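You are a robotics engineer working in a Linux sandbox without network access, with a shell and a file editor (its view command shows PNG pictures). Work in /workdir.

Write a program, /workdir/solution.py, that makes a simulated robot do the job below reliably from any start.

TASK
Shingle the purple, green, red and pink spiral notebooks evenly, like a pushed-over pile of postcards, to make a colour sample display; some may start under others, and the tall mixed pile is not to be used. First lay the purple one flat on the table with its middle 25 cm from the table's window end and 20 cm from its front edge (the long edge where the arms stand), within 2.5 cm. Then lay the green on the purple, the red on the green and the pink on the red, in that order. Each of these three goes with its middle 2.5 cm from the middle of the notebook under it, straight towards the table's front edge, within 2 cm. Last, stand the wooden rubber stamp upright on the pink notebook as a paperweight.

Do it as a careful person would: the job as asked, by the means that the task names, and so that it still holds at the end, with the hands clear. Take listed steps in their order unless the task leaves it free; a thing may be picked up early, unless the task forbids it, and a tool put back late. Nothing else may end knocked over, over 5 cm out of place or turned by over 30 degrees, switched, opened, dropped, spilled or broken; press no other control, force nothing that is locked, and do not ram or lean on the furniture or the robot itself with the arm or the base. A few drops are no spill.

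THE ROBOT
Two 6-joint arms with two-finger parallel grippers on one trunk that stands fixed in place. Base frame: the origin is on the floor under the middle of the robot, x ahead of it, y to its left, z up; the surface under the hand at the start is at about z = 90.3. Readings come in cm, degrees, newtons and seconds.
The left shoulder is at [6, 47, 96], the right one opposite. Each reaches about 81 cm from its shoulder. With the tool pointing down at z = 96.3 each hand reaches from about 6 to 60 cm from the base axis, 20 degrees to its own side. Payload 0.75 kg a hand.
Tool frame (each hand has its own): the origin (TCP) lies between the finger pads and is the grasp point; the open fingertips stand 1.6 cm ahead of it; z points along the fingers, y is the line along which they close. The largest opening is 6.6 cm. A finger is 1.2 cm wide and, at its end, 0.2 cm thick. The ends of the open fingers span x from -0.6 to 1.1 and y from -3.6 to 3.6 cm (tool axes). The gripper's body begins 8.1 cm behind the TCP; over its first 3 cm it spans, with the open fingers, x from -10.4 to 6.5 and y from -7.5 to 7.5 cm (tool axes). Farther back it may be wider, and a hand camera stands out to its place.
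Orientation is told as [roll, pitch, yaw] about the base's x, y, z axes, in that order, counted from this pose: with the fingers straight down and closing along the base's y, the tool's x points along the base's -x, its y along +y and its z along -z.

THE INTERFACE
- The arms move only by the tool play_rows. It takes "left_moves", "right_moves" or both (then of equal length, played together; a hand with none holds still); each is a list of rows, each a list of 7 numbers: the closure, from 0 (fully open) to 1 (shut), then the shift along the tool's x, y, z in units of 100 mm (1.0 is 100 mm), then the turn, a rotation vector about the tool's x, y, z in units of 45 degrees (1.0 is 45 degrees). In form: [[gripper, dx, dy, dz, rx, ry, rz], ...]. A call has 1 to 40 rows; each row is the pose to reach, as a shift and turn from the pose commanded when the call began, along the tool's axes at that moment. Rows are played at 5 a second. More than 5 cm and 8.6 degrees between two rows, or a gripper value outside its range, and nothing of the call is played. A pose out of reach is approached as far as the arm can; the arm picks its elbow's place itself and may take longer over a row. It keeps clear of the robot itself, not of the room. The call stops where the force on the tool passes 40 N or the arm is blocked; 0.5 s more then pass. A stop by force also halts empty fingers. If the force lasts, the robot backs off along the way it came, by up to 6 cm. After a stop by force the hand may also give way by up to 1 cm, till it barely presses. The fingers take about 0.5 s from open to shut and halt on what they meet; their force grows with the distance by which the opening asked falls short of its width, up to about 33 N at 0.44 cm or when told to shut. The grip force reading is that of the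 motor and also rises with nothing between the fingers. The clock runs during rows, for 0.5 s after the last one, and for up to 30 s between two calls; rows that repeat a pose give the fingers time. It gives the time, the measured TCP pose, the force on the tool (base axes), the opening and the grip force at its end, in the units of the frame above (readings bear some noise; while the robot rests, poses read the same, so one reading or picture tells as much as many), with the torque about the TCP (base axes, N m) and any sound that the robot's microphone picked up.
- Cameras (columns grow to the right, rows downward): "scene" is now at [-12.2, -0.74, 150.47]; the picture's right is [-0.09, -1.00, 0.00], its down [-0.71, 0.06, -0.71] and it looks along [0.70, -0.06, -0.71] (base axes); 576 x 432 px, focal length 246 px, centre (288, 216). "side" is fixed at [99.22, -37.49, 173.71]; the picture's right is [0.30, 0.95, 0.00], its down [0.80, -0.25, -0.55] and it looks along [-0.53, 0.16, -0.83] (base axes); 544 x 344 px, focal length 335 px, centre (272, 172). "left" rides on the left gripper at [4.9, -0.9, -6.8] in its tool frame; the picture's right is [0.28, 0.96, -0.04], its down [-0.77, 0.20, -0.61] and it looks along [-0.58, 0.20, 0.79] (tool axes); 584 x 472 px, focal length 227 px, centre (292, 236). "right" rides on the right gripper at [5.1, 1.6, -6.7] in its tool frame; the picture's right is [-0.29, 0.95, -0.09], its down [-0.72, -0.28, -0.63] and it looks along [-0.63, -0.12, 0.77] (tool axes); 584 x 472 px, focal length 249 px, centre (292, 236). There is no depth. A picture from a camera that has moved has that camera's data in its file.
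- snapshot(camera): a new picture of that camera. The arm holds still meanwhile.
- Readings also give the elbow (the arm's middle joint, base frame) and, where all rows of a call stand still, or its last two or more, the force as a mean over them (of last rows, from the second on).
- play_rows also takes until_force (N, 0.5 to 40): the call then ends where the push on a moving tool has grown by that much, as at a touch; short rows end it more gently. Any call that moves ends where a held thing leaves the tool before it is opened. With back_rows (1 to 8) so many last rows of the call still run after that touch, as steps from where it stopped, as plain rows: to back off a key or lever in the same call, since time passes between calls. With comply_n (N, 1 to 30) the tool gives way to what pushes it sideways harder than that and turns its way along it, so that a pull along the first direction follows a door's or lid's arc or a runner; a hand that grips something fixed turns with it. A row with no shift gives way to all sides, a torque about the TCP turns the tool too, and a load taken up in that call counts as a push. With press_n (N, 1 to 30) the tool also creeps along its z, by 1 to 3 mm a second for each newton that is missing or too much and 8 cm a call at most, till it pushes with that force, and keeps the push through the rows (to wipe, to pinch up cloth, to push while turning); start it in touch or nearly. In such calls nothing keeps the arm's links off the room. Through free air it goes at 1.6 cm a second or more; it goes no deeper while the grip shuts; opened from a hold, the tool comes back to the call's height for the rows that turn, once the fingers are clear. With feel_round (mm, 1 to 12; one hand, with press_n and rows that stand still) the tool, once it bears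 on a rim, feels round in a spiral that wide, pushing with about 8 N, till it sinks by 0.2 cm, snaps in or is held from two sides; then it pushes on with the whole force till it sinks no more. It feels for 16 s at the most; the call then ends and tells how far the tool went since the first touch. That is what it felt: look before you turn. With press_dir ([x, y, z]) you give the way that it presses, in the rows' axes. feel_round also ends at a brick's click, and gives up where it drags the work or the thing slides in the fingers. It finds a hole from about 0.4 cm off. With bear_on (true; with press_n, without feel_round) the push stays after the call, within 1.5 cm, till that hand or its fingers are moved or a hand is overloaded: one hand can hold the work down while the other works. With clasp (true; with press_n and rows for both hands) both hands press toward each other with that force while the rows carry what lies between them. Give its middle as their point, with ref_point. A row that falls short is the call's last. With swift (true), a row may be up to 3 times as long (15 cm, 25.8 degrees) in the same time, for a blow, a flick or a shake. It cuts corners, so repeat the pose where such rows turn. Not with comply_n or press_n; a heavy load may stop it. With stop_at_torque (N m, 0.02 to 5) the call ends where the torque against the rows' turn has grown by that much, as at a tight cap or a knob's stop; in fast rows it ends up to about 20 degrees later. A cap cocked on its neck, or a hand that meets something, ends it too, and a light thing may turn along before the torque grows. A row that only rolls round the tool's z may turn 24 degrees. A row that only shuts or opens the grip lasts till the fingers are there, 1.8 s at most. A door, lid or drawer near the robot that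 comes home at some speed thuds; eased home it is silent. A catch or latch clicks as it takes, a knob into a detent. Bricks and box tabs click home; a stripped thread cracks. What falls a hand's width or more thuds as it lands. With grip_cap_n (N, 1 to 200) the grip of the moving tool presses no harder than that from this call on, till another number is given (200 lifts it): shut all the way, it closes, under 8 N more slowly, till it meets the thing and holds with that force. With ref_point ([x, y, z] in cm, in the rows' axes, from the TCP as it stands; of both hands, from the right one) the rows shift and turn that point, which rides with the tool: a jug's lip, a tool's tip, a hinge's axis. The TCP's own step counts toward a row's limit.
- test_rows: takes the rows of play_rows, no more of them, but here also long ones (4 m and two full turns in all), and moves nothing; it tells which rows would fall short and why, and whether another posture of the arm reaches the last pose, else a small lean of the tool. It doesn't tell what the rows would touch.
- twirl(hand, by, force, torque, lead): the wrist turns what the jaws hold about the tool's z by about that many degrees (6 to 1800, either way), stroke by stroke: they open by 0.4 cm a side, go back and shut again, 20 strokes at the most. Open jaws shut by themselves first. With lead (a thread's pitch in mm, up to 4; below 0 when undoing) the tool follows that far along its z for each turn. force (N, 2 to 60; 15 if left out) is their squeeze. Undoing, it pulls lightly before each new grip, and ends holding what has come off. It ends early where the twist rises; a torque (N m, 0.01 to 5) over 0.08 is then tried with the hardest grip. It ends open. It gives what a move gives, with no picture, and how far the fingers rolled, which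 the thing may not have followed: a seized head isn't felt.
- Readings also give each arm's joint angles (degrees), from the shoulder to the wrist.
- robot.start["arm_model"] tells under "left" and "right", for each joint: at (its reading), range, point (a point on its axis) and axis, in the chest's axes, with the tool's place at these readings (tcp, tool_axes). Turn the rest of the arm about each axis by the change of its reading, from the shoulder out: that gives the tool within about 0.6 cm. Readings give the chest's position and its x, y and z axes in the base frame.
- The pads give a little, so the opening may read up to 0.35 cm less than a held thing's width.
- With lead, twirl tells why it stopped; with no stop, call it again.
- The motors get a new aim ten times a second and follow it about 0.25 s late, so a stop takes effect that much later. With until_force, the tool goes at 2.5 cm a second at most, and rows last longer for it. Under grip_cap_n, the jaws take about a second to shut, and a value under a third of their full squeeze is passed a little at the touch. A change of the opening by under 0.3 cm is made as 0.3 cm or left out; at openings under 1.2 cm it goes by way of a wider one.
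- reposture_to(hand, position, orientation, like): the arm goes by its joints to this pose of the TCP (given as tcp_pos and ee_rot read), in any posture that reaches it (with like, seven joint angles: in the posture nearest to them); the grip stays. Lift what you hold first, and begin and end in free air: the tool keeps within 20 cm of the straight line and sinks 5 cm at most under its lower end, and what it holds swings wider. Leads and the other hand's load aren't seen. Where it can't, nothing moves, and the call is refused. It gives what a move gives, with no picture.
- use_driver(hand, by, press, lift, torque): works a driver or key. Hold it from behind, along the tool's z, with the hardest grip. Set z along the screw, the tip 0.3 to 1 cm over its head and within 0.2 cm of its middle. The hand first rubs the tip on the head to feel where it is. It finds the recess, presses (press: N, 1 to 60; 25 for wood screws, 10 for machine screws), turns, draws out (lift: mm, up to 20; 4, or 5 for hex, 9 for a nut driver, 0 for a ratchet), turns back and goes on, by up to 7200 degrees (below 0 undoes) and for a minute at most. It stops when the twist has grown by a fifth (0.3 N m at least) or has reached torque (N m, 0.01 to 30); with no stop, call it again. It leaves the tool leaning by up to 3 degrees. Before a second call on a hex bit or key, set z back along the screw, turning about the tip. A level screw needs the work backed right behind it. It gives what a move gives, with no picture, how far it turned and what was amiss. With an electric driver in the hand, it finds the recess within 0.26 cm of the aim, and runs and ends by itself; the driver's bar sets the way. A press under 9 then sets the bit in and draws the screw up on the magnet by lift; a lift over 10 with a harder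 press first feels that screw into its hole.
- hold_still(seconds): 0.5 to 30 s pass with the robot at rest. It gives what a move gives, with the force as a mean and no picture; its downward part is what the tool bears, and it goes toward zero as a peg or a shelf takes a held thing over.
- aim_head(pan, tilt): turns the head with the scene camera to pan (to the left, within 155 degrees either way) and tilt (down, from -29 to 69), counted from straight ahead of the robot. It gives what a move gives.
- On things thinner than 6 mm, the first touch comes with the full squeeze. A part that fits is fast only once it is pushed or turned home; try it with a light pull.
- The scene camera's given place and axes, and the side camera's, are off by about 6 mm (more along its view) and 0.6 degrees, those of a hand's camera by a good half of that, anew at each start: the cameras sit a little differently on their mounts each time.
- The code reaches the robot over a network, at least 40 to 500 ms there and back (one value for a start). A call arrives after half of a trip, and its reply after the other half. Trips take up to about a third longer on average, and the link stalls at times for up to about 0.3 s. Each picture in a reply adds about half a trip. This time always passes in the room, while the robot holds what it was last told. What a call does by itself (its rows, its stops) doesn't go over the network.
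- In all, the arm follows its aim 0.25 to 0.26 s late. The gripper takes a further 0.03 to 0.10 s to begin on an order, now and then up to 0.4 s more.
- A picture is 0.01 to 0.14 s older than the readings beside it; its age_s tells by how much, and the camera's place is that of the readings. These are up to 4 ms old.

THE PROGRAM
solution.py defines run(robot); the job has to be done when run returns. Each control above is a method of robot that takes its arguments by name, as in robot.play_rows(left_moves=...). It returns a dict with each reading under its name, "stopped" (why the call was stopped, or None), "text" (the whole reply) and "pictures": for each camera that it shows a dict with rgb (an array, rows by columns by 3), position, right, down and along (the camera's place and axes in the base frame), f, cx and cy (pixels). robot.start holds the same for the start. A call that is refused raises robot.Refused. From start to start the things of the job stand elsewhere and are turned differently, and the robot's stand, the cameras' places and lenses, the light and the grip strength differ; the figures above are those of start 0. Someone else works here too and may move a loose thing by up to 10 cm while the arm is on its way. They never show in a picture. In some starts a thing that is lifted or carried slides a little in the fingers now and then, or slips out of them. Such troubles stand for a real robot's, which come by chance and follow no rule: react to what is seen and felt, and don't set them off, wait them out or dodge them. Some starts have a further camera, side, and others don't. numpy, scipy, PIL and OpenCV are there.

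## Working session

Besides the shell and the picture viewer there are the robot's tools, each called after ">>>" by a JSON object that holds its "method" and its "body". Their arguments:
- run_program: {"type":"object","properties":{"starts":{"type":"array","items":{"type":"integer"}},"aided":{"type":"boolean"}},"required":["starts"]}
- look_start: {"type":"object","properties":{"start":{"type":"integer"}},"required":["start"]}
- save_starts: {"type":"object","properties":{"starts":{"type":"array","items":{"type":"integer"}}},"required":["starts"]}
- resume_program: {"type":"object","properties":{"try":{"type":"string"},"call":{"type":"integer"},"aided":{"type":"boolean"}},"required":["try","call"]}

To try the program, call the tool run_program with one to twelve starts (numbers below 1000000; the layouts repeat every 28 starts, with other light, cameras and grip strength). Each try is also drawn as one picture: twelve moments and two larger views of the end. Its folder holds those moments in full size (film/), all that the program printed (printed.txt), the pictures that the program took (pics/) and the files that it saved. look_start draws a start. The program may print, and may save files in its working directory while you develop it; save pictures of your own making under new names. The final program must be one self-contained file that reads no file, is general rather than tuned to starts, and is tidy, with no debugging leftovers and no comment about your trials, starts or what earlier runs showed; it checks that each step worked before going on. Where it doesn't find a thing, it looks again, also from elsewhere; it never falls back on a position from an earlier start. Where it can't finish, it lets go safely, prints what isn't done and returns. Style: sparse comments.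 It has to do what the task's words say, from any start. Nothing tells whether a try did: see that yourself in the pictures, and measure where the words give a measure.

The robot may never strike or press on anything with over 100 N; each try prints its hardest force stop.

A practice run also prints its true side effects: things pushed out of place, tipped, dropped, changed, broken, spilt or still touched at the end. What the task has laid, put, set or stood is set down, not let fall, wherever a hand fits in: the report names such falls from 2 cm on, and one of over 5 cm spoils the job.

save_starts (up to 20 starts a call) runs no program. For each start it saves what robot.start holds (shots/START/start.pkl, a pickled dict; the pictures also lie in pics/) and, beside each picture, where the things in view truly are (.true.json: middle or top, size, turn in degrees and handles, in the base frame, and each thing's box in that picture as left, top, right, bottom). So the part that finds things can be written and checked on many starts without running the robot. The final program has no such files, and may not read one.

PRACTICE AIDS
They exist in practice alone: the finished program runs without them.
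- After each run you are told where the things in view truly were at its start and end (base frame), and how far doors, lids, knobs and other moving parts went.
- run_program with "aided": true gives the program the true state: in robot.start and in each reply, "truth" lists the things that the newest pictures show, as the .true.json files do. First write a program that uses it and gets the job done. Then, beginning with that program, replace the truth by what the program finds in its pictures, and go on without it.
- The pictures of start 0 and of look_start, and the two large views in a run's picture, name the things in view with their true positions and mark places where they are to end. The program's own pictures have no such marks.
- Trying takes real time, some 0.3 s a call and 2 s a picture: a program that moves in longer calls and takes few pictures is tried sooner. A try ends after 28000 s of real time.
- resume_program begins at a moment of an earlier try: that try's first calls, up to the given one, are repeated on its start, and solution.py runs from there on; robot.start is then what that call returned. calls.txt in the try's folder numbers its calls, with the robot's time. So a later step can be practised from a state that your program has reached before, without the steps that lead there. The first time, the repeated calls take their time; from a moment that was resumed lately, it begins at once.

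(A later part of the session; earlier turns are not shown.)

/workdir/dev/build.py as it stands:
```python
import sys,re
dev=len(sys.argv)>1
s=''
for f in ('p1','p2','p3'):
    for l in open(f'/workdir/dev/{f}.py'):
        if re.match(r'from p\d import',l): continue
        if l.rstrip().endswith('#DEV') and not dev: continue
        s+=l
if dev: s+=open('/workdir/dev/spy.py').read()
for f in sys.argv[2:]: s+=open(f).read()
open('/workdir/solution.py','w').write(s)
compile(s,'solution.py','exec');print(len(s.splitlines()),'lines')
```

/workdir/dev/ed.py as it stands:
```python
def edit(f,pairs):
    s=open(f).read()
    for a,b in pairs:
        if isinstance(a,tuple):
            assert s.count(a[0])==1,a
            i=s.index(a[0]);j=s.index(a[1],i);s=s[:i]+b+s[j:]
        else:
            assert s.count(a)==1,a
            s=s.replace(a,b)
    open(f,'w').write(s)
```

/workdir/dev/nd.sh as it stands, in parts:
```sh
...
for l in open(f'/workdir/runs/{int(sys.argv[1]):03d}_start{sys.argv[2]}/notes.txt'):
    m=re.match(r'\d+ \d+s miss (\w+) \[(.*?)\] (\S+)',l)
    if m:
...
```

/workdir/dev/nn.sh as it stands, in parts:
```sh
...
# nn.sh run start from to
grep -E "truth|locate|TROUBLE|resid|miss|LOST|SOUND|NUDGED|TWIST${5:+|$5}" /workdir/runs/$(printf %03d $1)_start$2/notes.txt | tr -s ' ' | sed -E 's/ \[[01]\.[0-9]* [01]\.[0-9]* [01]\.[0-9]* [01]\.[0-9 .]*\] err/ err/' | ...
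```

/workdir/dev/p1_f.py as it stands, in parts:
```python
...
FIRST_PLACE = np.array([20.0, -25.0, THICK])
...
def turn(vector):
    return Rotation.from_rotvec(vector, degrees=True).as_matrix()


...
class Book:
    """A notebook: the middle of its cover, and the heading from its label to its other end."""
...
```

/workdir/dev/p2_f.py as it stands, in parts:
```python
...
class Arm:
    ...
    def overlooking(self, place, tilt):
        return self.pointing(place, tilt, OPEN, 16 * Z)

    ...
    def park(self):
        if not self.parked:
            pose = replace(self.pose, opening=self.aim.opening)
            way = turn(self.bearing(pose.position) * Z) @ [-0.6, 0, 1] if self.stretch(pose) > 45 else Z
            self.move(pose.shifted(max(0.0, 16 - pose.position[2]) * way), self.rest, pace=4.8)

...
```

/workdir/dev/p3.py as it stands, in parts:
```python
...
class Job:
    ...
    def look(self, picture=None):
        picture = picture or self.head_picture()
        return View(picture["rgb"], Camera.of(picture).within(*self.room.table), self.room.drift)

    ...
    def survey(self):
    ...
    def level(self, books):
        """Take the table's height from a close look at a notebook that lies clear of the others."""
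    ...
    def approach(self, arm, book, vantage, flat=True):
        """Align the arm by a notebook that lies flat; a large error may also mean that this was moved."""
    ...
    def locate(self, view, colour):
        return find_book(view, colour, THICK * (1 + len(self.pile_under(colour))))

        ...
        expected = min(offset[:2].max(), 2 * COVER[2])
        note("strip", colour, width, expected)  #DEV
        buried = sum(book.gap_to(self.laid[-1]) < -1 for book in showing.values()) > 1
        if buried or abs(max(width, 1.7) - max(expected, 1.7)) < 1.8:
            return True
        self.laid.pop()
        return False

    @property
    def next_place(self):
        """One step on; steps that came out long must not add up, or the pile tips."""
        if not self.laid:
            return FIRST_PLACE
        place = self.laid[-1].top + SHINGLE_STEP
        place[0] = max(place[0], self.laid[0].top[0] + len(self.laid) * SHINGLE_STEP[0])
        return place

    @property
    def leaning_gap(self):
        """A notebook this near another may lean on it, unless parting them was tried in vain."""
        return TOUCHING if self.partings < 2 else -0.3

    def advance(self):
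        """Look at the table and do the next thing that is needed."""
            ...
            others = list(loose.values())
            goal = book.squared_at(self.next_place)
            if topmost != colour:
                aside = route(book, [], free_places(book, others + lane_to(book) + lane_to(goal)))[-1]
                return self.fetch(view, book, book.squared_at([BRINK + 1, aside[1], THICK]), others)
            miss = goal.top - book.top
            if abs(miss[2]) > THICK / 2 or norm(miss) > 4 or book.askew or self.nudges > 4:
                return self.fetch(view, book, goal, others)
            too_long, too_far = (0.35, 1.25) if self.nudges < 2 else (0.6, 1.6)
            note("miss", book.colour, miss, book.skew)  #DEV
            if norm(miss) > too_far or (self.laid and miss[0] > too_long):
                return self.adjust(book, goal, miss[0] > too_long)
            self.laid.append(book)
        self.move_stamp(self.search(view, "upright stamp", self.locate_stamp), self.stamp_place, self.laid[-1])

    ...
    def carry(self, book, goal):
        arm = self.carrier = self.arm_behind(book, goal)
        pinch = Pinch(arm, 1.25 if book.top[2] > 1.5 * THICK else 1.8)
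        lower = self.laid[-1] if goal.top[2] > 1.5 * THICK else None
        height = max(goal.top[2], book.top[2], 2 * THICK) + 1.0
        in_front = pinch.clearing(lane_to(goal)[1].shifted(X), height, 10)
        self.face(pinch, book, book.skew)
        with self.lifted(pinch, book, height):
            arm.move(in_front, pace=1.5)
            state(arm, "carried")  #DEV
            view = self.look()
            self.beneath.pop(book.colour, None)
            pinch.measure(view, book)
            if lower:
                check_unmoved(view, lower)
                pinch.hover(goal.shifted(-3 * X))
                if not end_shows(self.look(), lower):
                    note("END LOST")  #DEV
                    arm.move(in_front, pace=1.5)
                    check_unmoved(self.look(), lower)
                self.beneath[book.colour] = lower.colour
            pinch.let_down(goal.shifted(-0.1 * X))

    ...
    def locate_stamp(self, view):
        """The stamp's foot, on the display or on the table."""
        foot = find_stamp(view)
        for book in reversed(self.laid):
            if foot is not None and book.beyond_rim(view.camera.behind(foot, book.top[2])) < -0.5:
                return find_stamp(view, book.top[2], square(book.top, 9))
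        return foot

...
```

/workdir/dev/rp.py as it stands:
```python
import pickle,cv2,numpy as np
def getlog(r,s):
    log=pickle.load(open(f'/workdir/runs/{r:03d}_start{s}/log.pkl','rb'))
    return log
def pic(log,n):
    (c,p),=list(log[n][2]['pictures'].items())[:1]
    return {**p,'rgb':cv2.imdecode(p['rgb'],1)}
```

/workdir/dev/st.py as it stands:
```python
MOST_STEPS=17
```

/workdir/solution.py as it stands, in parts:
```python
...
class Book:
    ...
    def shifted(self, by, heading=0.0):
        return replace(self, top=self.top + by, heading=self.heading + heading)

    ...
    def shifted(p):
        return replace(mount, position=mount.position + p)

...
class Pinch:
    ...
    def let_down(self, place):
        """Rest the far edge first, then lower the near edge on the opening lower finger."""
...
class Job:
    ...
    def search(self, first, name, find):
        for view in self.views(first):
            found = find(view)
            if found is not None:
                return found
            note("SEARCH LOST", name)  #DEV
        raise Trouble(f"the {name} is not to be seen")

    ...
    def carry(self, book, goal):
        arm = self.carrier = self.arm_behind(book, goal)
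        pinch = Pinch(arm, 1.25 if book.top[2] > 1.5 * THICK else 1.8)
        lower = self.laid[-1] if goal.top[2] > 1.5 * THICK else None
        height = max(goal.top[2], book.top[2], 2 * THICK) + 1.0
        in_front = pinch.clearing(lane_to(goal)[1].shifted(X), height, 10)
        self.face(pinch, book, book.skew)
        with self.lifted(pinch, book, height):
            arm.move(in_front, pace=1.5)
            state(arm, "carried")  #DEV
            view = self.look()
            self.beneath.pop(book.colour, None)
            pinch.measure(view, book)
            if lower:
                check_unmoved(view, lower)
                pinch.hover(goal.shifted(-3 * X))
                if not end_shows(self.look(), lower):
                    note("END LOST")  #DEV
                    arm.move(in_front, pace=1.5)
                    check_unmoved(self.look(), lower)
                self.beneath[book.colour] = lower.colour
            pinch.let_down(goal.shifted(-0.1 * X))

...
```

>>> {"method": "run_program", "body": {"starts": [526,531,532,22,50,78], "aided": true}}

```text
start 526: the program ran to its end; ended at 341 s after 235 calls; force stops 0; side effects: none; picture: runs/042_start526/film.png
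truly, at the start (base frame, cm): spiral notebook middle [35.7, -20.5, 91.6], turned -90.0 degrees; packing table window end top [51.6, -7.2, 90.5], turned -90.0 degrees; spiral notebook middle [37.2, -20.5, 90.8], turned -90.0 degrees; spiral notebook middle [35.5, 6.5, 91.6], turned -90.0 degrees; spiral notebook middle [37.0, 6.8, 90.8], turned -90.0 degrees; rubber stamp middle [63.7, -27.8, 94.4], turned -153.0 degrees; notebook cover middle [35.5, 6.7, 92.0], turned to -0.0 degrees (shut 0.0, open 185.0); notebook cover middle [37.0, 6.7, 91.2], turned to -0.0 degrees (shut 0.0, open 185.0); notebook cover middle [35.7, -20.3, 92.0], turned to -0.0 degrees (shut 0.0, open 185.0); notebook cover middle [37.2, -20.3, 91.2], turned to -0.0 degrees (shut 0.0, open 185.0); tape end middle [35.2, -53.8, 101.0], its own corners [[30.9, -52.6, 99.3], [30.9, -55.0, 99.3], [39.5, -55.0, 103.0], [39.5, -52.6, 103.0]], 100% lying open; tape reel middle [40.6, -53.8, 97.8], turned to 0.1 degrees (shut 0.0, open 360.0); tape dispenser middle [38.6, -53.8, 95.1], turned -90.0 degrees; wire nippers middle [57.7, -44.9, 91.0], turned -64.0 degrees; nipper handle middle [58.2, -49.0, 91.0], turned to -0.0 degrees (shut 0.0, open 16.0); ink pad middle [71.2, 6.1, 91.3], turned -108.0 degrees
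truly, at the end (base frame, cm): spiral notebook middle [43.1, -7.1, 90.8], turned -89.0 degrees; packing table window end top [51.6, -7.2, 90.5], turned -90.0 degrees; spiral notebook middle [40.4, -7.1, 91.6], turned -90.0 degrees; spiral notebook middle [38.4, -7.0, 92.4], turned -89.0 degrees; spiral notebook middle [36.2, -6.3, 93.2], turned -90.0 degrees; rubber stamp middle [38.2, -7.2, 97.6], turned -121.0 degrees; tape end middle [35.2, -53.8, 101.0], its own corners [[30.9, -52.6, 99.3], [30.9, -55.0, 99.3], [39.5, -55.0, 103.0], [39.5, -52.6, 103.0]], 100% lying open; tape reel middle [40.6, -53.8, 97.8], turned to 0.1 degrees (shut 0.0, open 360.0); tape dispenser middle [38.6, -53.8, 95.1], turned -90.0 degrees; wire nippers middle [57.7, -44.9, 91.0], turned -64.0 degrees; nipper handle middle [58.2, -49.0, 91.0], turned to -0.0 degrees (shut 0.0, open 16.0); notebook cover middle [61.6, -56.5, 95.2], turned to -0.0 degrees (shut 0.0, open 185.0); spiral notebook middle [61.6, -56.3, 94.8], turned -83.0 degrees; notebook cover middle [61.5, -57.0, 94.4], turned to -0.0 degrees (shut 0.0, open 185.0); spiral notebook middle [61.5, -57.1, 94.0], turned -83.0 degrees; notebook cover middle [61.5, -56.8, 93.6], turned to -0.0 degrees (shut 0.0, open 185.0)
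truly, parts that move: notebook cover turns from 0 (shut) to 185 (open) degrees: -0 at the start, -0 to -0 on the way, -0 at the end; notebook cover turns from 0 (shut) to 185 (open) degrees: -0 at the start, -0 to -0 on the way, -0 at the end; notebook cover turns from 0 (shut) to 185 (open) degrees: -0 at the start, -0 to -0 on the way, -0 at the end; notebook cover turns from 0 (shut) to 185 (open) degrees: -0 at the start, -0 to -0 on the way, -0 at the end; tape reel turns from 0 (shut) to 360 (open) degrees: 0.1 at the start, 0.1 to 0.1 on the way, 0.1 at the end; nipper handle turns from 0 (shut) to 16 (open) degrees: -0 at the start, -0 to -0 on the way, -0 at the end; notebook cover turns from 0 (shut) to 185 (open) degrees: -0 at the start, -0 to -0 on the way, -0 at the end; notebook cover turns from 0 (shut) to 185 (open) degrees: -0 at the start, -0 to -0 on the way, -0 at the end
Done.

start 531: the program ran to its end; ended at 420 s after 240 calls; force stops 0; side effects: none; picture: runs/042_start531/film.png
truly, at the start (base frame, cm): spiral notebook middle [39.0, -21.3, 91.2], turned -84.0 degrees; packing table window end top [53.6, -6.6, 90.1], turned -84.0 degrees; spiral notebook middle [40.5, -21.2, 90.4], turned -84.0 degrees; spiral notebook middle [36.4, 5.6, 91.2], turned -84.0 degrees; spiral notebook middle [37.8, 6.1, 90.4], turned -84.0 degrees; rubber stamp middle [54.5, -21.1, 94.0], turned 83.0 degrees; notebook cover middle [39.0, -21.1, 91.6], turned to -0.0 degrees (shut 0.0, open 185.0); notebook cover middle [40.5, -21.0, 90.8], turned to -0.0 degrees (shut 0.0, open 185.0); notebook cover middle [36.4, 5.7, 91.6], turned to -0.0 degrees (shut 0.0, open 185.0); notebook cover middle [37.8, 5.9, 90.8], turned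 to -0.0 degrees (shut 0.0, open 185.0); tape end middle [41.6, -54.5, 100.6], its own corners [[37.1, -53.7, 98.9], [37.3, -56.1, 98.9], [45.9, -55.3, 102.6], [45.7, -52.9, 102.6]], 100% lying open; tape reel middle [46.9, -54.0, 97.4], turned to 0.1 degrees (shut 0.0, open 360.0); tape dispenser middle [44.9, -54.2, 94.7], turned -85.0 degrees; marker pen middle [71.6, -13.2, 91.0], turned -72.0 degrees; wire nippers middle [70.9, -40.1, 90.6], turned -78.0 degrees; nipper handle middle [70.4, -44.3, 90.6], turned to -0.0 degrees (shut 0.0, open 16.0)
truly, at the end (base frame, cm): spiral notebook middle [45.8, -7.4, 90.4], turned -83.0 degrees; packing table window end top [53.6, -6.6, 90.1], turned -84.0 degrees; spiral notebook middle [44.3, -7.7, 91.2], turned -83.0 degrees; spiral notebook middle [42.0, -8.1, 92.0], turned -82.0 degrees; spiral notebook middle [39.7, -8.1, 92.8], turned -82.0 degrees; rubber stamp middle [40.5, -8.4, 97.2], turned 102.0 degrees; tape reel middle [46.9, -54.0, 97.4], turned to 0.1 degrees (shut 0.0, open 360.0); tape dispenser middle [44.9, -54.2, 94.7], turned -85.0 degrees; notebook cover middle [39.7, -8.3, 93.2], turned to -0.0 degrees (shut 0.0, open 185.0); notebook cover middle [42.0, -7.9, 92.4], turned to -0.0 degrees (shut 0.0, open 185.0); notebook cover middle [44.2, -7.5, 91.6], turned to -0.0 degrees (shut 0.0, open 185.0); notebook cover middle [45.7, -7.2, 90.8], turned to -0.0 degrees (shut 0.0, open 185.0)
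truly, parts that move: notebook cover turns from 0 (shut) to 185 (open) degrees: -0 at the start, -0 to -0 on the way, -0 at the end; notebook cover turns from 0 (shut) to 185 (open) degrees: -0 at the start, -0 to -0 on the way, -0 at the end; notebook cover turns from 0 (shut) to 185 (open) degrees: -0 at the start, -0 to -0 on the way, -0 at the end; notebook cover turns from 0 (shut) to 185 (open) degrees: -0 at the start, -0 to -0 on the way, -0 at the end; tape reel turns from 0 (shut) to 360 (open) degrees: 0.1 at the start, 0.1 to 0.1 on the way, 0.1 at the end; nipper handle turns from 0 (shut) to 16 (open) degrees: -0 at the start, -0 to -0 on the way, -0 at the end; notebook cover turns from 0 (shut) to 185 (open) degrees: -0 at the start, -0 to -0 on the way, -0 at the end; notebook cover turns from 0 (shut) to 185 (open) degrees: -0 at the start, -0 to -0 on the way, -0 at the end
Done.

start 532: the program ran to its end; ended at 339 s after 252 calls; force stops 0; side effects: none; picture: runs/042_start532/film.png
truly, at the start (base frame, cm): spiral notebook middle [39.7, -28.6, 91.5], turned -91.0 degrees; packing table window end top [55.8, -15.6, 90.3], turned -91.0 degrees; spiral notebook middle [41.2, -28.7, 90.7], turned -91.0 degrees; spiral notebook middle [40.0, -1.6, 91.5], turned -91.0 degrees; spiral notebook middle [41.5, -1.3, 90.7], turned -91.0 degrees; rubber stamp middle [63.3, -20.6, 94.2], turned -87.0 degrees; notebook cover middle [40.0, -1.5, 91.9], turned to -0.0 degrees (shut 0.0, open 185.0); notebook cover middle [41.5, -1.5, 91.1], turned to -0.0 degrees (shut 0.0, open 185.0); notebook cover middle [39.7, -28.5, 91.9], turned to -0.0 degrees (shut 0.0, open 185.0); notebook cover middle [41.2, -28.5, 91.1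], turned to -0.0 degrees (shut 0.0, open 185.0); tape end middle [38.7, -61.9, 100.9], its own corners [[34.3, -60.6, 99.2], [34.3, -63.0, 99.2], [43.0, -63.1, 102.9], [43.0, -60.7, 102.9]], 100% lying open; tape reel middle [44.0, -62.0, 97.7], turned to 0.1 degrees (shut 0.0, open 360.0); tape dispenser middle [42.0, -61.9, 94.9], turned -91.0 degrees; wire nippers middle [61.8, -48.1, 90.8], turned -94.0 degrees; nipper handle middle [60.2, -51.9, 90.8], turned to -0.0 degrees (shut 0.0, open 16.0)
truly, at the end (base frame, cm): spiral notebook middle [48.2, -15.3, 90.7], turned -90.0 degrees; packing table window end top [55.8, -15.6, 90.3], turned -91.0 degrees; spiral notebook middle [46.9, -15.4, 91.5], turned -90.0 degrees; spiral notebook middle [44.5, -15.6, 92.3], turned -89.0 degrees; spiral notebook middle [42.2, -15.3, 93.1], turned -88.0 degrees; rubber stamp middle [43.1, -15.6, 97.4], turned -73.0 degrees; tape end middle [38.7, -61.9, 100.9], its own corners [[34.3, -60.6, 99.2], [34.3, -63.0, 99.2], [43.0, -63.1, 102.9], [43.0, -60.7, 102.9]], 100% lying open; tape reel middle [44.0, -62.0, 97.7], turned to 0.1 degrees (shut 0.0, open 360.0); tape dispenser middle [42.0, -61.9, 94.9], turned -91.0 degrees; notebook cover middle [42.2, -15.4, 93.5], turned to -0.0 degrees (shut 0.0, open 185.0); notebook cover middle [44.5, -15.4, 92.7], turned to -0.0 degrees (shut 0.0, open 185.0); notebook cover middle [46.9, -15.2, 91.9], turned to -0.0 degrees (shut 0.0, open 185.0); wire nippers middle [61.8, -48.1, 90.8], turned -94.0 degrees; nipper handle middle [60.2, -51.9, 90.8], turned to -0.0 degrees (shut 0.0, open 16.0); notebook cover middle [48.2, -15.1, 91.1], turned to -0.0 degrees (shut 0.0, open 185.0)
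truly, parts that move: notebook cover turns from 0 (shut) to 185 (open) degrees: -0 at the start, -0 to -0 on the way, -0 at the end; notebook cover turns from 0 (shut) to 185 (open) degrees: -0 at the start, -0 to -0 on the way, -0 at the end; notebook cover turns from 0 (shut) to 185 (open) degrees: -0 at the start, -0 to -0 on the way, -0 at the end; notebook cover turns from 0 (shut) to 185 (open) degrees: -0 at the start, -0 to -0 on the way, -0 at the end; tape reel turns from 0 (shut) to 360 (open) degrees: 0.1 at the start, 0.1 to 0.1 on the way, 0.1 at the end; nipper handle turns from 0 (shut) to 16 (open) degrees: -0 at the start, -0 to -0 on the way, -0 at the end; notebook cover turns from 0 (shut) to 185 (open) degrees: -0 at the start, -0 to -0 on the way, -0 at the end; notebook cover turns from 0 (shut) to 185 (open) degrees: -0 at the start, -0 to -0 on the way, -0 at the end
Done.

start 22: the program ran to its end; ended at 361 s after 251 calls; force stops 0; side effects: none; picture: runs/042_start22/film.png
truly, at the start (base frame, cm): spiral notebook middle [35.7, -20.5, 91.6], turned -90.0 degrees; packing table window end top [51.6, -7.2, 90.5], turned -90.0 degrees; spiral notebook middle [37.2, -20.5, 90.8], turned -90.0 degrees; spiral notebook middle [35.5, 6.5, 91.6], turned -90.0 degrees; spiral notebook middle [37.0, 6.9, 90.8], turned -90.0 degrees; rubber stamp middle [63.7, -27.8, 94.4], turned -153.0 degrees; notebook cover middle [35.5, 6.7, 92.0], turned to -0.0 degrees (shut 0.0, open 185.0); notebook cover middle [37.0, 6.7, 91.2], turned to -0.0 degrees (shut 0.0, open 185.0); notebook cover middle [35.7, -20.3, 92.0], turned to -0.0 degrees (shut 0.0, open 185.0); notebook cover middle [37.2, -20.3, 91.2], turned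 to -0.0 degrees (shut 0.0, open 185.0); tape end middle [35.3, -53.8, 101.0], its own corners [[30.9, -52.6, 99.3], [30.9, -55.0, 99.3], [39.6, -55.0, 103.0], [39.6, -52.6, 103.0]], 100% lying open; tape reel middle [40.6, -53.8, 97.8], turned to 0.1 degrees (shut 0.0, open 360.0); tape dispenser middle [38.6, -53.8, 95.1], turned -90.0 degrees; wire nippers middle [57.7, -44.9, 91.0], turned -64.0 degrees; ink pad middle [71.2, 6.1, 91.3], turned -108.0 degrees
truly, at the end (base frame, cm): spiral notebook middle [43.3, -7.5, 90.8], turned -89.0 degrees; packing table window end top [51.6, -7.2, 90.5], turned -90.0 degrees; spiral notebook middle [41.1, -7.6, 91.6], turned -91.0 degrees; spiral notebook middle [38.4, -7.5, 92.4], turned -90.0 degrees; spiral notebook middle [35.4, -7.2, 93.2], turned -89.0 degrees; rubber stamp middle [38.0, -7.9, 97.6], turned -122.0 degrees; tape end middle [35.3, -53.8, 101.0], its own corners [[30.9, -52.6, 99.3], [30.9, -55.0, 99.3], [39.6, -55.0, 103.0], [39.6, -52.6, 103.0]], 100% lying open; tape reel middle [40.6, -53.8, 97.8], turned to 0.1 degrees (shut 0.0, open 360.0); tape dispenser middle [38.6, -53.8, 95.1], turned -90.0 degrees; wire nippers middle [57.7, -44.9, 91.0], turned -64.0 degrees; notebook cover middle [35.5, -7.3, 93.6], turned to -0.0 degrees (shut 0.0, open 185.0); nipper handle middle [58.2, -49.0, 91.0], turned to -0.0 degrees (shut 0.0, open 16.0); notebook cover middle [38.4, -7.4, 92.8], turned to -0.0 degrees (shut 0.0, open 185.0); notebook cover middle [41.1, -7.5, 92.0], turned to -0.0 degrees (shut 0.0, open 185.0); notebook cover middle [61.7, -56.5, 95.2], turned to -0.0 degrees (shut 0.0, open 185.0); notebook cover middle [43.3, -7.3, 91.2], turned to -0.0 degrees (shut 0.0, open 185.0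)
truly, parts that move: notebook cover turns from 0 (shut) to 185 (open) degrees: -0 at the start, -0 to -0 on the way, -0 at the end; notebook cover turns from 0 (shut) to 185 (open) degrees: -0 at the start, -0 to -0 on the way, -0 at the end; notebook cover turns from 0 (shut) to 185 (open) degrees: -0 at the start, -0 to -0 on the way, -0 at the end; notebook cover turns from 0 (shut) to 185 (open) degrees: -0 at the start, -0 to -0 on the way, -0 at the end; tape reel turns from 0 (shut) to 360 (open) degrees: 0.1 at the start, 0.1 to 0.1 on the way, 0.1 at the end; nipper handle turns from 0 (shut) to 16 (open) degrees: -0 at the start, -0 to -0 on the way, -0 at the end; notebook cover turns from 0 (shut) to 185 (open) degrees: -0 at the start, -0 to -0 on the way, -0 at the end; notebook cover turns from 0 (shut) to 185 (open) degrees: -0 at the start, -0 to -0 on the way, -0 at the end
Done.

start 50: the program ran to its end; ended at 437 s after 261 calls; force stops 0; side effects: none; picture: runs/042_start50/film.png
truly, at the start (base frame, cm): spiral notebook middle [35.7, -20.5, 91.6], turned -90.0 degrees; packing table window end top [51.6, -7.2, 90.5], turned -90.0 degrees; spiral notebook middle [37.2, -20.5, 90.8], turned -90.0 degrees; spiral notebook middle [35.5, 6.5, 91.6], turned -90.0 degrees; spiral notebook middle [37.0, 6.9, 90.8], turned -90.0 degrees; rubber stamp middle [63.7, -27.8, 94.4], turned -153.0 degrees; notebook cover middle [35.5, 6.7, 92.0], turned to -0.0 degrees (shut 0.0, open 185.0); notebook cover middle [37.0, 6.7, 91.2], turned to -0.0 degrees (shut 0.0, open 185.0); notebook cover middle [35.7, -20.3, 92.0], turned to -0.0 degrees (shut 0.0, open 185.0); notebook cover middle [37.2, -20.3, 91.2], turned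 to -0.0 degrees (shut 0.0, open 185.0); tape reel middle [40.6, -53.8, 97.8], turned to 0.1 degrees (shut 0.0, open 360.0); tape dispenser middle [38.6, -53.8, 95.1], turned -90.0 degrees; wire nippers middle [57.7, -44.9, 91.0], turned -64.0 degrees; ink pad middle [71.2, 6.1, 91.3], turned -108.0 degrees
truly, at the end (base frame, cm): spiral notebook middle [43.5, -7.6, 90.8], turned -90.0 degrees; packing table window end top [51.6, -7.2, 90.5], turned -90.0 degrees; spiral notebook middle [41.3, -7.7, 91.6], turned -92.0 degrees; spiral notebook middle [39.0, -7.7, 92.4], turned -88.0 degrees; spiral notebook middle [36.1, -7.3, 93.2], turned -89.0 degrees; rubber stamp middle [38.6, -8.0, 97.6], turned -122.0 degrees; tape end middle [35.3, -53.8, 101.0], its own corners [[30.9, -52.6, 99.3], [30.9, -55.0, 99.3], [39.6, -55.0, 103.0], [39.6, -52.6, 103.0]], 100% lying open; tape reel middle [40.6, -53.8, 97.8], turned to 0.1 degrees (shut 0.0, open 360.0); tape dispenser middle [38.6, -53.8, 95.1], turned -90.0 degrees; wire nippers middle [57.7, -44.9, 91.0], turned -64.0 degrees; nipper handle middle [58.2, -49.0, 91.0], turned to -0.0 degrees (shut 0.0, open 16.0); notebook cover middle [36.1, -7.4, 93.6], turned to -0.0 degrees (shut 0.0, open 185.0); notebook cover middle [39.0, -7.5, 92.8], turned to -0.0 degrees (shut 0.0, open 185.0); notebook cover middle [61.7, -56.5, 95.2], turned to -0.0 degrees (shut 0.0, open 185.0); spiral notebook middle [61.6, -56.3, 94.8], turned -83.0 degrees; notebook cover middle [61.5, -56.9, 94.4], turned to -0.0 degrees (shut 0.0, open 185.0)
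truly, parts that move: notebook cover turns from 0 (shut) to 185 (open) degrees: -0 at the start, -0 to -0 on the way, -0 at the end; notebook cover turns from 0 (shut) to 185 (open) degrees: -0 at the start, -0 to -0 on the way, -0 at the end; notebook cover turns from 0 (shut) to 185 (open) degrees: -0 at the start, -0 to -0 on the way, -0 at the end; notebook cover turns from 0 (shut) to 185 (open) degrees: -0 at the start, -0 to -0 on the way, -0 at the end; tape reel turns from 0 (shut) to 360 (open) degrees: 0.1 at the start, 0.1 to 0.1 on the way, 0.1 at the end; nipper handle turns from 0 (shut) to 16 (open) degrees: -0 at the start, -0 to -0 on the way, -0 at the end; notebook cover turns from 0 (shut) to 185 (open) degrees: -0 at the start, -0 to -0 on the way, -0 at the end; notebook cover turns from 0 (shut) to 185 (open) degrees: -0 at the start, -0 to -0 on the way, -0 at the end
Done.

start 78: the program ran to its end; ended at 467 s after 274 calls; force stops 0; side effects: none; picture: runs/042_start78/film.png
truly, at the start (base frame, cm): spiral notebook middle [35.7, -20.5, 91.6], turned -90.0 degrees; packing table window end top [51.6, -7.2, 90.5], turned -90.0 degrees; spiral notebook middle [37.2, -20.5, 90.8], turned -90.0 degrees; spiral notebook middle [35.5, 6.5, 91.6], turned -90.0 degrees; spiral notebook middle [37.0, 6.9, 90.8], turned -90.0 degrees; rubber stamp middle [63.7, -27.8, 94.4], turned -153.0 degrees; notebook cover middle [35.7, -20.3, 92.0], turned to -0.0 degrees (shut 0.0, open 185.0); notebook cover middle [37.2, -20.3, 91.2], turned to -0.0 degrees (shut 0.0, open 185.0); notebook cover middle [35.5, 6.7, 92.0], turned to -0.0 degrees (shut 0.0, open 185.0); notebook cover middle [37.0, 6.7, 91.2], turned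 to -0.0 degrees (shut 0.0, open 185.0); tape reel middle [40.6, -53.8, 97.8], turned to 0.1 degrees (shut 0.0, open 360.0); tape dispenser middle [38.6, -53.8, 95.1], turned -90.0 degrees; wire nippers middle [57.7, -44.9, 91.0], turned -64.0 degrees; nipper handle middle [58.2, -49.0, 91.0], turned to -0.0 degrees (shut 0.0, open 16.0); marker pen middle [75.5, -18.0, 91.4], turned -23.0 degrees; ink pad middle [71.2, 6.1, 91.3], turned -108.0 degrees
truly, at the end (base frame, cm): spiral notebook middle [43.1, -7.3, 90.8], turned -90.0 degrees; packing table window end top [51.6, -7.2, 90.5], turned -90.0 degrees; spiral notebook middle [41.1, -7.4, 91.6], turned -93.0 degrees; spiral notebook middle [38.4, -7.4, 92.4], turned -89.0 degrees; spiral notebook middle [35.5, -7.1, 93.2], turned -90.0 degrees; rubber stamp middle [37.9, -8.0, 97.6], turned -122.0 degrees; tape end middle [35.3, -53.8, 101.0], its own corners [[30.9, -52.6, 99.3], [30.9, -55.0, 99.3], [39.6, -55.0, 103.0], [39.6, -52.6, 103.0]], 100% lying open; tape reel middle [40.6, -53.8, 97.8], turned to 0.1 degrees (shut 0.0, open 360.0); tape dispenser middle [38.6, -53.8, 95.1], turned -90.0 degrees; wire nippers middle [57.7, -44.9, 91.0], turned -64.0 degrees; nipper handle middle [58.2, -49.0, 91.0], turned to -0.0 degrees (shut 0.0, open 16.0); notebook cover middle [35.5, -7.3, 93.6], turned to -0.0 degrees (shut 0.0, open 185.0); notebook cover middle [38.4, -7.3, 92.8], turned to -0.0 degrees (shut 0.0, open 185.0); notebook cover middle [61.7, -56.5, 95.2], turned to -0.0 degrees (shut 0.0, open 185.0); spiral notebook middle [61.6, -56.3, 94.8], turned -83.0 degrees; notebook cover middle [41.1, -7.2, 92.0], turned to -0.0 degrees (shut 0.0, open 185.0)
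truly, parts that move: notebook cover turns from 0 (shut) to 185 (open) degrees: -0 at the start, -0 to -0 on the way, -0 at the end; notebook cover turns from 0 (shut) to 185 (open) degrees: -0 at the start, -0 to -0 on the way, -0 at the end; notebook cover turns from 0 (shut) to 185 (open) degrees: -0 at the start, -0 to -0 on the way, -0 at the end; notebook cover turns from 0 (shut) to 185 (open) degrees: -0 at the start, -0 to -0 on the way, -0 at the end; tape reel turns from 0 (shut) to 360 (open) degrees: 0.1 at the start, 0.1 to 0.1 on the way, 0.1 at the end; nipper handle turns from 0 (shut) to 16 (open) degrees: -0 at the start, -0 to -0 on the way, -0 at the end; notebook cover turns from 0 (shut) to 185 (open) degrees: -0 at the start, -0 to -0 on the way, -0 at the end; notebook cover turns from 0 (shut) to 185 (open) degrees: -0 at the start, -0 to -0 on the way, -0 at the end
Done.
```

```bash
cd /workdir/dev; python3 fin.py 42; for s in 531 532 22; do echo == $s; grep -E "mount|resid|miss |down |shut|truth|TROUBLE|NUDG" ../runs/042_start$s/notes.txt | tr -s ' ' | sed -E 's/ F \[.*\] open/ o/' | cut -c1-130 | head -48; done
```

```text
42 22 (-0.3 -0.2 y1 t0) (0.3 -0.1 y-1 t0) (-0.2 0.1 y-0 t0) (-0.5 0.3 y1 t0) stamp [ 2.6 -0.7  4.4] 0
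42 50 (-0.1 -0.3 y-0 t0) (0.3 -0.1 y-2 t0) (0.2 0.0 y2 t0) (-0.4 0.4 y1 t0) stamp [ 2.5 -0.7  4.4] 0
42 526 (-0.5 0.2 y1 t0) (-0.2 0.0 y-0 t0) (0.5 0.1 y1 t0) (0.3 0.7 y-0 t0) stamp [ 2.  -0.9  4.4] 0
42 531 (0.2 -0.0 y1 t0) (1.0 -0.2 y1 t0) (0.2 -0.2 y2 t0) (0.2 0.2 y2 t0) stamp [ 0.8 -0.4  4.4] 0
42 532 (0.4 0.2 y1 t0) (1.2 -0.1 y1 t0) (0.1 -0.2 y2 t0) (0.2 0.3 y3 t0) stamp [ 0.9 -0.3  4.3] 0
42 78 (-0.5 -0.0 y-0 t0) (0.5 -0.1 y-3 t0) (-0.2 0.0 y1 t0) (-0.4 0.3 y-0 t0) stamp [ 2.4 -0.9  4.4] 0
[0.09, 0.06, 0.36] [0.44, 0.24, 1.43]
== 531
0 0s truth s[ 12.1 -38.2 1.1] y0 t0 s[ 13.6 -38.3 0.3] y0 t0 s[ 12.1 -11.2 1.1] y0 t0 s[ 13.5 -10.8 0.3] y0 t0 r[ 27.5 -39.5 3.9] 
7 11s mount right [ 0. -0.2 -0.25] [0.67 1. 1. 1. 1. 0.92]
19 31s truth s[ 9.5 -38.5 1.1] y-1 t0 s[ 11.1 -38.5 0.3] y-1 t0
30 49s truth s[ 7.2 -38.8 1.1] y-1 t0 s[ 8.8 -38.8 0.3] y-1 t0
42 69s truth s[ 4.8 -39. 1.1] y-1 t0 s[ 6.5 -39.1 0.3] y-1 t0
56 91s truth s[ 2.9 -39.2 1.1] y-1 t0 s[ 4.7 -39.2 0.3] y-1 t0
63 105s shut right tip [ -1.71 -39.57 3.68] o 0.69
66 109s truth s[ 3.6 -24.8 5.5] y-1 t10
66 109s resid right [0.58 0.18 0. ] -0.33
74 120s down right tip [ 14.61 -25.09 5.6 ] o 0.7
79 131s truth s[ 20.1 -25. 0.3] y1 t0
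79 131s miss purple [-0.41 0.2 0. ] 1.83
91 151s truth s[ 3.1 -39.4 0.3] y0 t0
91 151s miss purple [-0.4 0.19 0. ] 1.82
98 165s shut right tip [ -1.06 -39.82 2.64] o 0.69
101 169s truth s[ 3.4 -25.1 5.1] y-1 t10
101 169s resid right [0.37 0.12 0. ] -0.01
106 175s truth s[ 14.2 -24.9 5.7] y0 t25
109 180s down right tip [ 13.2 -25.19 6.2 ] o 0.69
114 191s truth s[ 18.5 -25.2 1.1] y1 t0
114 191s miss green [-0.84 0.2 0. ] 1.79
124 210s truth s[ 10.1 -11.8 1.1] y0 t0 s[ 11.6 -11.5 0.3] y0 t0
124 210s miss green [-0.84 0.2 0. ] 1.91
135 230s truth s[ 7.6 -12.2 1.1] y0 t0 s[ 9.3 -11.9 0.3] y0 t0
135 230s miss green [-0.84 0.2 0. ] 1.87
145 249s truth s[ 5.3 -12.8 1.1] y-1 t0 s[ 6.9 -12.4 0.3] y-1 t0
145 249s miss green [-0.85 0.2 0. ] 1.88
155 268s truth s[ 2.8 -13.1 1.1] y-1 t0 s[ 4.6 -12.9 0.3] y-1 t0
155 268s miss green [-0.84 0.2 0. ] 1.9
163 284s shut right tip [ -1.68 -13.43 2.26] o 0.77
167 289s truth s[ 3.5 -25. 5.4] y1 t10
167 289s resid right [-0.23 -0.19 0. ] 2.01
172 295s truth s[ 12.6 -25.2 6.1] y1 t25
175 300s down right tip [ 11.5 -25.28 7.35] o 0.7
180 312s truth s[ 16.3 -25.4 1.9] y2 t0
180 312s miss red [-0.21 0.15 0. ] 3.17
190 331s truth s[ 2.6 -13.4 0.3] y-1 t0
190 331s miss red [-0.21 0.15 0. ] 3.16
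198 351s shut right tip [ -1.44 -13.94 1.44] o 0.85
202 357s truth s[ 3.3 -24.9 6. ] y0 t11
202 357s resid right [-0.11 -0.18 0. ] 0.01
206 361s truth s[ 10.3 -25. 7.1] y0 t26
209 366s down right tip [ 9.63 -25.34 7.79] o 0.69
214 378s truth s[ 14. -25.2 2.7] y1 t0
214 378s miss pink [-0.33 0.17 0. ] 2.05
227 398s stamp shut right tip [ 29.68 -39.17 4.33] o 2.27
231 405s truth r[ 14.6 -25.6 9.7] y6 t1
236 412s stamp down right tip [ 16.84 -24.69 7.46] o 2.27
== 532
0 0s truth s[ 12. -38.2 1.2] y-0 t0 s[ 13.5 -38.3 0.4] y-0 t0 s[ 12. -11.2 1.2] y-0 t0 s[ 13.5 -10.9 0.4] y-0 t0 r[ 35.6 -29.9 3.9
8 10s mount right [ 0.47 0.08 -0.16] [0. 1. 1. 1. 1. 1.]
20 25s truth s[ 9.5 -38.5 1.2] y-0 t0 s[ 11. -38.5 0.4] y-0 t0
30 38s truth s[ 7.1 -38.7 1.2] y-0 t0 s[ 8.6 -38.8 0.4] y-0 t0
40 51s truth s[ 4.6 -39. 1.2] y-0 t0 s[ 6.2 -39. 0.4] y-0 t0
51 66s truth s[ 2.2 -39.1 1.2] y-0 t0 s[ 3.9 -39.2 0.4] y-0 t0
57 76s shut right tip [ -2.34 -39.82 3.45] o 0.69
61 80s truth s[ 3.1 -24.6 4.8] y1 t9
61 80s resid right [ 0.37 -0.01 0. ] 0.38
69 88s down right tip [ 14.62 -25. 5.71] o 0.69
74 97s truth s[ 20.4 -24.8 0.4] y1 t0
74 97s miss purple [-0.87 0.19 0. ] 1.04
84 110s truth s[ 2.2 -39.5 0.4] y-0 t0
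84 110s miss purple [-0.88 0.19 0. ] 1.01
90 121s shut right tip [ -1.78 -40.15 2.63] o 0.69
94 126s truth s[ 3.1 -24.3 5.1] y-0 t9
94 126s resid right [ 0.38 -0. 0. ] -1.6
99 131s truth s[ 14.7 -24.6 5.6] y-0 t25
102 134s down right tip [ 13.65 -25.19 6.14] o 0.69
107 143s truth s[ 19.1 -24.9 1.2] y1 t0
107 143s miss green [-0.9 0.16 0. ] -0.17
117 158s truth s[ 9.9 -11.7 1.2] y1 t0 s[ 11.3 -11.4 0.4] y-0 t0
117 158s miss green [-0.91 0.16 0. ] -0.13
127 173s truth s[ 7.5 -12.2 1.2] y-0 t0 s[ 9.1 -11.9 0.4] y-0 t0
127 173s miss green [-0.91 0.16 0. ] 0.0
138 188s truth s[ 5.1 -12.6 1.2] y-0 t0 s[ 6.8 -12.2 0.4] y-0 t0
138 188s miss green [-0.91 0.16 0. ] 0.05
149 204s truth s[ 4. -13. 1.2] y-0 t0 s[ 5.7 -12.6 0.4] y-0 t0
149 204s miss green [-0.91 0.16 0. ] -0.03
159 218s truth s[ 2.4 -13.3 1.2] y-0 t0 s[ 4.2 -13. 0.4] y-0 t0
159 218s miss green [-0.91 0.16 0. ] -0.01
170 233s shut right tip [ -2.27 -13.6 3.63] o 0.69
174 237s truth s[ 3.7 -25. 5.5] y-0 t9
174 237s resid right [ 0.17 -0.08 0. ] 0.71
179 241s truth s[ 13.1 -25. 6.2] y2 t25
182 244s down right tip [ 11.78 -25.32 7.23] o 0.69
187 255s truth s[ 16.7 -25.1 2. ] y2 t0
187 255s miss red [-0.28 0.23 0. ] 1.27
197 269s truth s[ 2.5 -13.5 0.4] y-0 t0
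197 269s miss red [-0.27 0.23 0. ] 1.32
209 284s shut right tip [ -1.62 -14.18 2.77] o 0.69
212 288s truth s[ 3.5 -24.8 6.4] y-0 t10
212 288s resid right [ 0.39 -0.01 0. ] 0.02
216 291s truth s[ 10.5 -24.8 7.2] y-0 t25
219 294s down right tip [ 9.87 -25.48 7.89] o 0.69
224 304s truth s[ 14.4 -24.9 2.8] y3 t0
224 304s miss pink [-0.39 0.05 0. ] 3.02
236 319s stamp shut right tip [ 37.79 -29.51 4.3 ] o 2.27
== 22
0 0s truth s[ 12. -38.2 1.1] y-0 t0 s[ 13.5 -38.2 0.3] y-0 t0 s[ 12. -11.2 1.1] y-0 t0 s[ 13.5 -10.8 0.3] y-0 t0 r[ 39.9 -45.7 3.9
8 11s mount right [-0.04 0.23 0.19] [0.92 1. 1. 1. 1. 0.92]
20 28s truth s[ 8.6 -38.4 1.1] y1 t0 s[ 10.1 -38.4 0.3] y1 t0
31 44s truth s[ 5.3 -38.6 1.1] y1 t0 s[ 6.9 -38.6 0.3] y1 t0
42 60s truth s[ 2.4 -38.8 1.1] y1 t0 s[ 4.1 -38.8 0.3] y1 t0
51 73s shut right tip [ -2.39 -38.69 3.83] o 0.69
54 77s truth s[ 3.9 -25.2 4.7] y2 t11
54 77s resid right [0.06 0.14 0. ] 1.02
62 86s down right tip [ 15.04 -25.23 5.73] o 0.69
67 96s truth s[ 19.7 -25.2 0.3] y1 t0
67 96s miss purple [ 0.36 -0.01 0. ] 0.55
78 111s truth s[ 2.4 -39. 0.3] y-0 t0
78 111s miss purple [ 0.36 -0.01 0. ] 0.51
87 124s shut right tip [ -1.83 -38.84 2.74] o 0.69
90 128s truth s[ 4.1 -25.5 4.6] y-0 t11
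90 128s resid right [ 0.41 -0.05 0. ] -0.84
95 133s truth s[ 13.5 -25.2 5.5] y-0 t25
99 137s down right tip [ 12.48 -25.02 6.31] o 0.69
104 147s truth s[ 17. -25.2 1.1] y-1 t0
104 147s miss green [ 0.41 -0.01 0. ] -1.5
118 163s NUDGED right tip [ 10.77 -24.98 0.63] o 0.0
125 170s truth s[ 17.5 -25.3 1.1] y-1 t0
125 170s miss green [-0.07 0.13 0. ] -2.34
135 186s truth s[ 10. -11.7 1.1] y1 t0 s[ 11.6 -11.3 0.3] y1 t0
135 186s miss green [-0.07 0.12 0. ] -2.49
146 204s truth s[ 7.9 -12.2 1.1] y-0 t0 s[ 9.5 -11.8 0.3] y-0 t0
146 204s miss green [-0.07 0.13 0. ] -2.44
157 221s truth s[ 5.5 -12.7 1.1] y-0 t0 s[ 7.2 -12.4 0.3] y-0 t0
157 221s miss green [-0.07 0.11 0. ] -2.36
168 238s truth s[ 2.7 -13.1 1.1] y-1 t0 s[ 4.4 -12.9 0.3] y-0 t0
168 238s miss green [-0.07 0.13 0. ] -2.42
177 252s shut right tip [ -2.14 -12.74 3.8 ] o 0.69
180 255s truth s[ 3.6 -25.9 6.1] y-2 t8
180 255s resid right [ 0.05 -0.08 0. ] -1.03
184 259s truth s[ 11.2 -25.2 6. ] y1 t26
188 263s down right tip [ 9.76 -25.09 7.22] o 0.69
193 273s truth s[ 14.8 -25.3 1.9] y-0 t0
193 273s miss red [ 0.18 -0.1 0. ] -0.35
204 290s truth s[ 2.7 -13.4 0.3] y-0 t0
204 290s miss red [ 0.16 -0.12 0. ] -0.32
214 304s shut right tip [ -1.44 -13.42 2.71] o 0.69
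217 308s truth s[ 3.8 -25.3 6.6] y-1 t9
217 308s resid right [0.56 0.07 0. ] 0.17
220 311s truth s[ 8.4 -24.8 6.7] y1 t26
224 315s down right tip [ 7.27 -25.05 7.68] o 0.71
229 326s truth s[ 11.8 -24.9 2.7] y1 t0
229 326s miss pink [ 0.21 -0.07 0. ] 0.02
240 342s stamp shut right tip [ 41.65 -44.75 4.62] o 2.3
```

```bash
cd /workdir/dev; python3 - <<'E'
import glob,re,numpy as np
R=[]
for f in sorted(glob.glob('/workdir/runs/*/notes.txt')):
    src=open(f.replace('notes.txt','solution.py')).read()
    if 'vandal' in src or 'let_down(goal.shifted(-0.1 * X))' not in src: continue
    m={};down=False;order=['purple','green','red','pink'];k=0
    for l in open(f):
        if re.search(r's down ',l): down=True
        g=re.search(r'miss (\w+) \[(.*?)\]',l)
        if g and down and k<4 and g[1]==order[k]:
            m[g[1]]=float(g[2].split()[0]);down=False;k+=1
    if len(m)==4: R.append([m[c] for c in order]);print(f.split('/')[3],R[-1])
R=np.array(R);R=R[(abs(R)<1.6).all(1)]
print(len(R),R.mean(0),R.std(0))
for i in (1,2,3):
    p=np.polyfit(R[:,0],R[:,i],1);print(i,p,np.std(R[:,i]-np.polyval(p,R[:,0])))
E
```

```text
036_start511 [0.18, -0.08, 0.06, 0.23]
036_start519 [0.08, -0.17, -0.05, -0.22]
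036_start524 [0.25, -0.36, -0.28, -0.1]
040_start526 [0.39, -0.07, 0.12, -0.13]
042_start22 [0.36, 0.41, 0.18, 0.21]
042_start50 [0.09, -0.07, 0.36, 0.33]
042_start526 [0.32, 0.34, -0.27, -0.34]
042_start531 [-0.41, -0.84, -0.21, -0.33]
042_start532 [-0.87, -0.9, -0.28, -0.39]
042_start78 [0.41, 0.42, 0.09, 0.31]
10 [ 0.08  -0.132 -0.028 -0.043] [0.39020507 0.44454021 0.21367265 0.27118444]
1 [ 0.99172468 -0.21133797] 0.21878202188170548
2 [ 0.25180612 -0.04814449] 0.18974127994902726
3 [ 0.3813871  -0.07351097] 0.22670211962896683
```

```bash
cd /workdir/dev; python3 - <<'E'
from ed import edit
edit('p3.py',[
("""    @property
    def leaning_gap(self):
""",'''    @property
    def overshoot(self):
        """How far the next notebook will slide on as it is let down, judging by the first."""
        return 0.1 + (0.8 * (self.laid[0].top - FIRST_PLACE)[0] / len(self.laid) if self.laid else 0.0)

    @property
    def leaning_gap(self):
'''),
("pinch.let_down(goal.shifted(-0.1 * X))","pinch.let_down(goal.shifted(-self.overshoot * X))"),
("(0.35, 1.25) if self.nudges < 2 else (0.6, 1.6)","(0.35, 1.15) if self.nudges < 2 else (0.6, 1.5)"),
])
E
head -3 ../runs/039_start526/calls.txt | cut -c1-200; grep -n scene ../runs/039_start526/calls.txt | cut -d: -f2- | awk '{print $1}' | tr '\n' ' ' | cut -c1-700; echo; head -2 ../runs/040_start526/calls.txt ../runs/041_start526/calls.txt | cut -c1-200; ls ../runs/039_start526/pics | grep scene.png | wc -l; cat sq.py
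```

```text
1 2.4 s play_rows
2 4.3 s play_rows
3 5.6 s aim_head

==> ../runs/040_start526/calls.txt <==
1 2.4 s play_rows
2 4.3 s play_rows

==> ../runs/041_start526/calls.txt <==
1 2.4 s play_rows
2 4.3 s play_rows
111
# crops of head pictures: sq.py run start cols scale n...
import sys,cv2,numpy as np,glob
r,s,cols,k=int(sys.argv[1]),sys.argv[2],int(sys.argv[3]),float(sys.argv[4]);box=list(map(int,sys.argv[5].split(',')))
ims=[]
for n in sys.argv[6:]:
    im=cv2.imread(f'/workdir/runs/{r:03d}_start{s}/pics/{int(n):03d}_scene.png')[box[1]:box[3],box[0]:box[2]]
    im=cv2.resize(im,None,fx=k,fy=k,interpolation=cv2.INTER_CUBIC);cv2.putText(im,n,(3,14),0,.5,(0,0,0),2);ims.append(im)
while len(ims)%cols: ims.append(0*ims[0])
cv2.imwrite('/tmp/a.png',np.vstack([np.hstack(ims[i:i+cols]) for i in range(0,len(ims),cols)]))
```

```bash
cd /workdir/dev; ls ../runs/039_start526/pics | grep scene.png | cut -d_ -f1 | sort -n | tr '\n' ' '; echo; grep snapshot ../runs/039_start526/calls.txt | awk '{print $1}' | tr '\n' ' ' | cut -c1-600; wc -l ../runs/04[01]_start526/calls.txt
```

```text
000 005 006 011 014 023 028 039 044 053 058 074 090 099 103 118 123 133 140 144 151 155 163 167 178 182 199 240 245 249 277 300 328 352 380 386 390 418 426 430 457 463 467 492 498 502 528 537 541 563 569 573 599 608 612 637 643 647 670 676 680 702 708 712 737 742 746 772 778 782 808 814 818 842 848 852 873 879 883 908 914 918 942 948 952 977 983 987 1012 1021 1025 1052 1058 1062 1086 1095 1099 1122 1131 1135 1161 1169 1173 1199 1205 1209 1236 1245 1249 1275 1282 
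4 5 7 9 11 12 16 20 24 27 33 37 40 45 49 52 62 75 78 83 87 90 100 105 114 117 120 124 127 130 134 137 141 145 148 155 159 161 175 214 219 223 226 250 253 272 275 299 302 322 349 355 359 386 394 398 424 430 434 459 465 469 495 504 508 530 536 540 566 575 579 604 610 614 637 643 647 669 675 679 704 709 713 739 745 749 775 781 785 809 815 819 840 846 850 875 881 885 909 915 919 944 950 954 979 988 992 1019 1025 1029 1053 1062 1066 1089 1098 1102 1128 1136 1140 1166 1172 1176 1203 1212 1216 1242 1249 
 227 ../runs/040_start526/calls.txt
 170 ../runs/041_start526/calls.txt
 397 total
```

```bash
cd /workdir/dev; python3 sq.py 39 526 4 1.8 200,190,380,330 167 178 199 240 249 277 300 328 352 380 418 457
```

```text
(no output)
```

View /tmp/a.png

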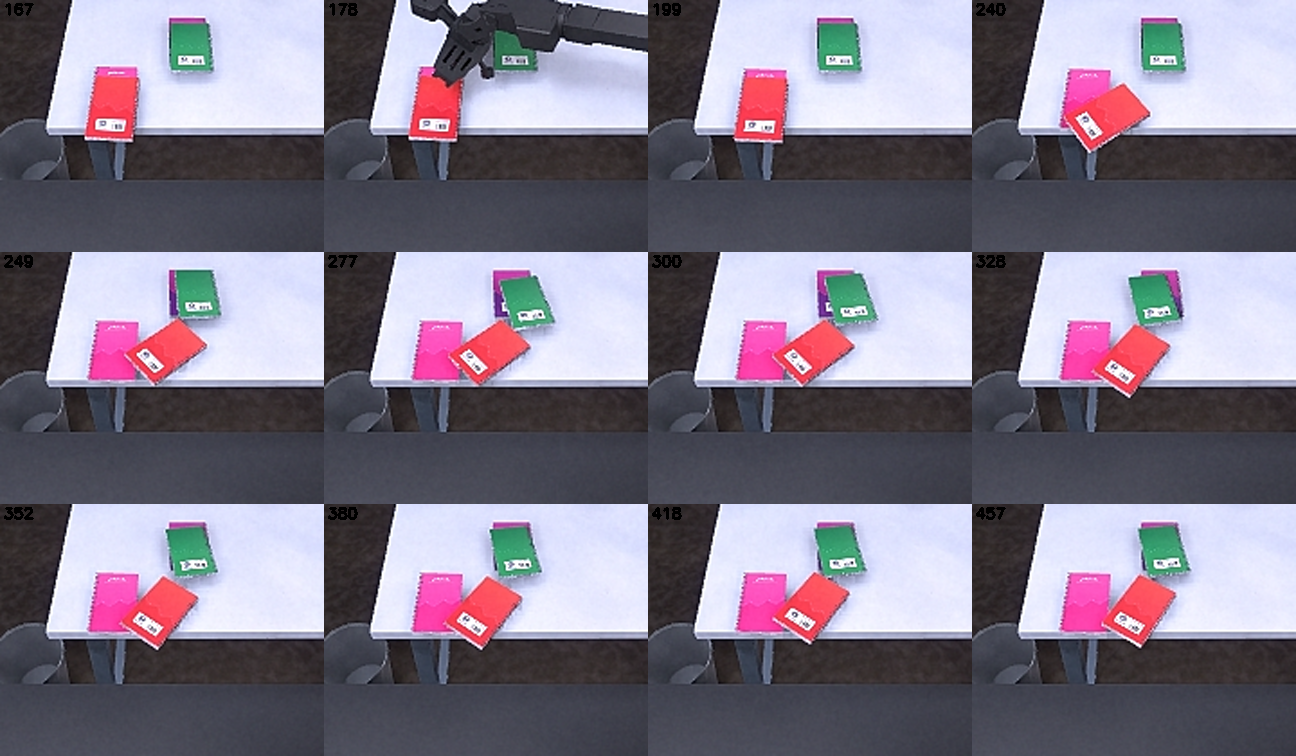

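```bash
cd /workdir/dev; cat > r526.py <<'E'


MOST_STEPS = STEPS
_init = Job.__init__
def init(job, robot):
    _init(job, robot)
    y = 0.3; R = turn(y * Z)
    robot.frame = np.array([51.6, -7.2, 90.5]) + R @ [-28, 25, 0], R
    job.survey()
    job.beneath = {"green": "purple", "red": "pink"}
    job.level([job.locate(job.look(), "green")])
    job.carrier = arm = job.arms[1]
    arm.park()
    book = job.locate(job.look(), "green")
    job.approach(arm, book, arm.overlooking(book.top, 60))
    job.laid = [Book("purple", np.array([19.8, -25.0, .8]), 1., True)]
    job.stamp_home = job.locate_stamp(job.look(job.overview))
    job.missed = MISSED
Job.__init__ = init
E
printf 'STEPS=30\nMISSED=[]\n' > st.py; python3 build.py dev st.py res.py r526.py
```

```text
1430 lines
```

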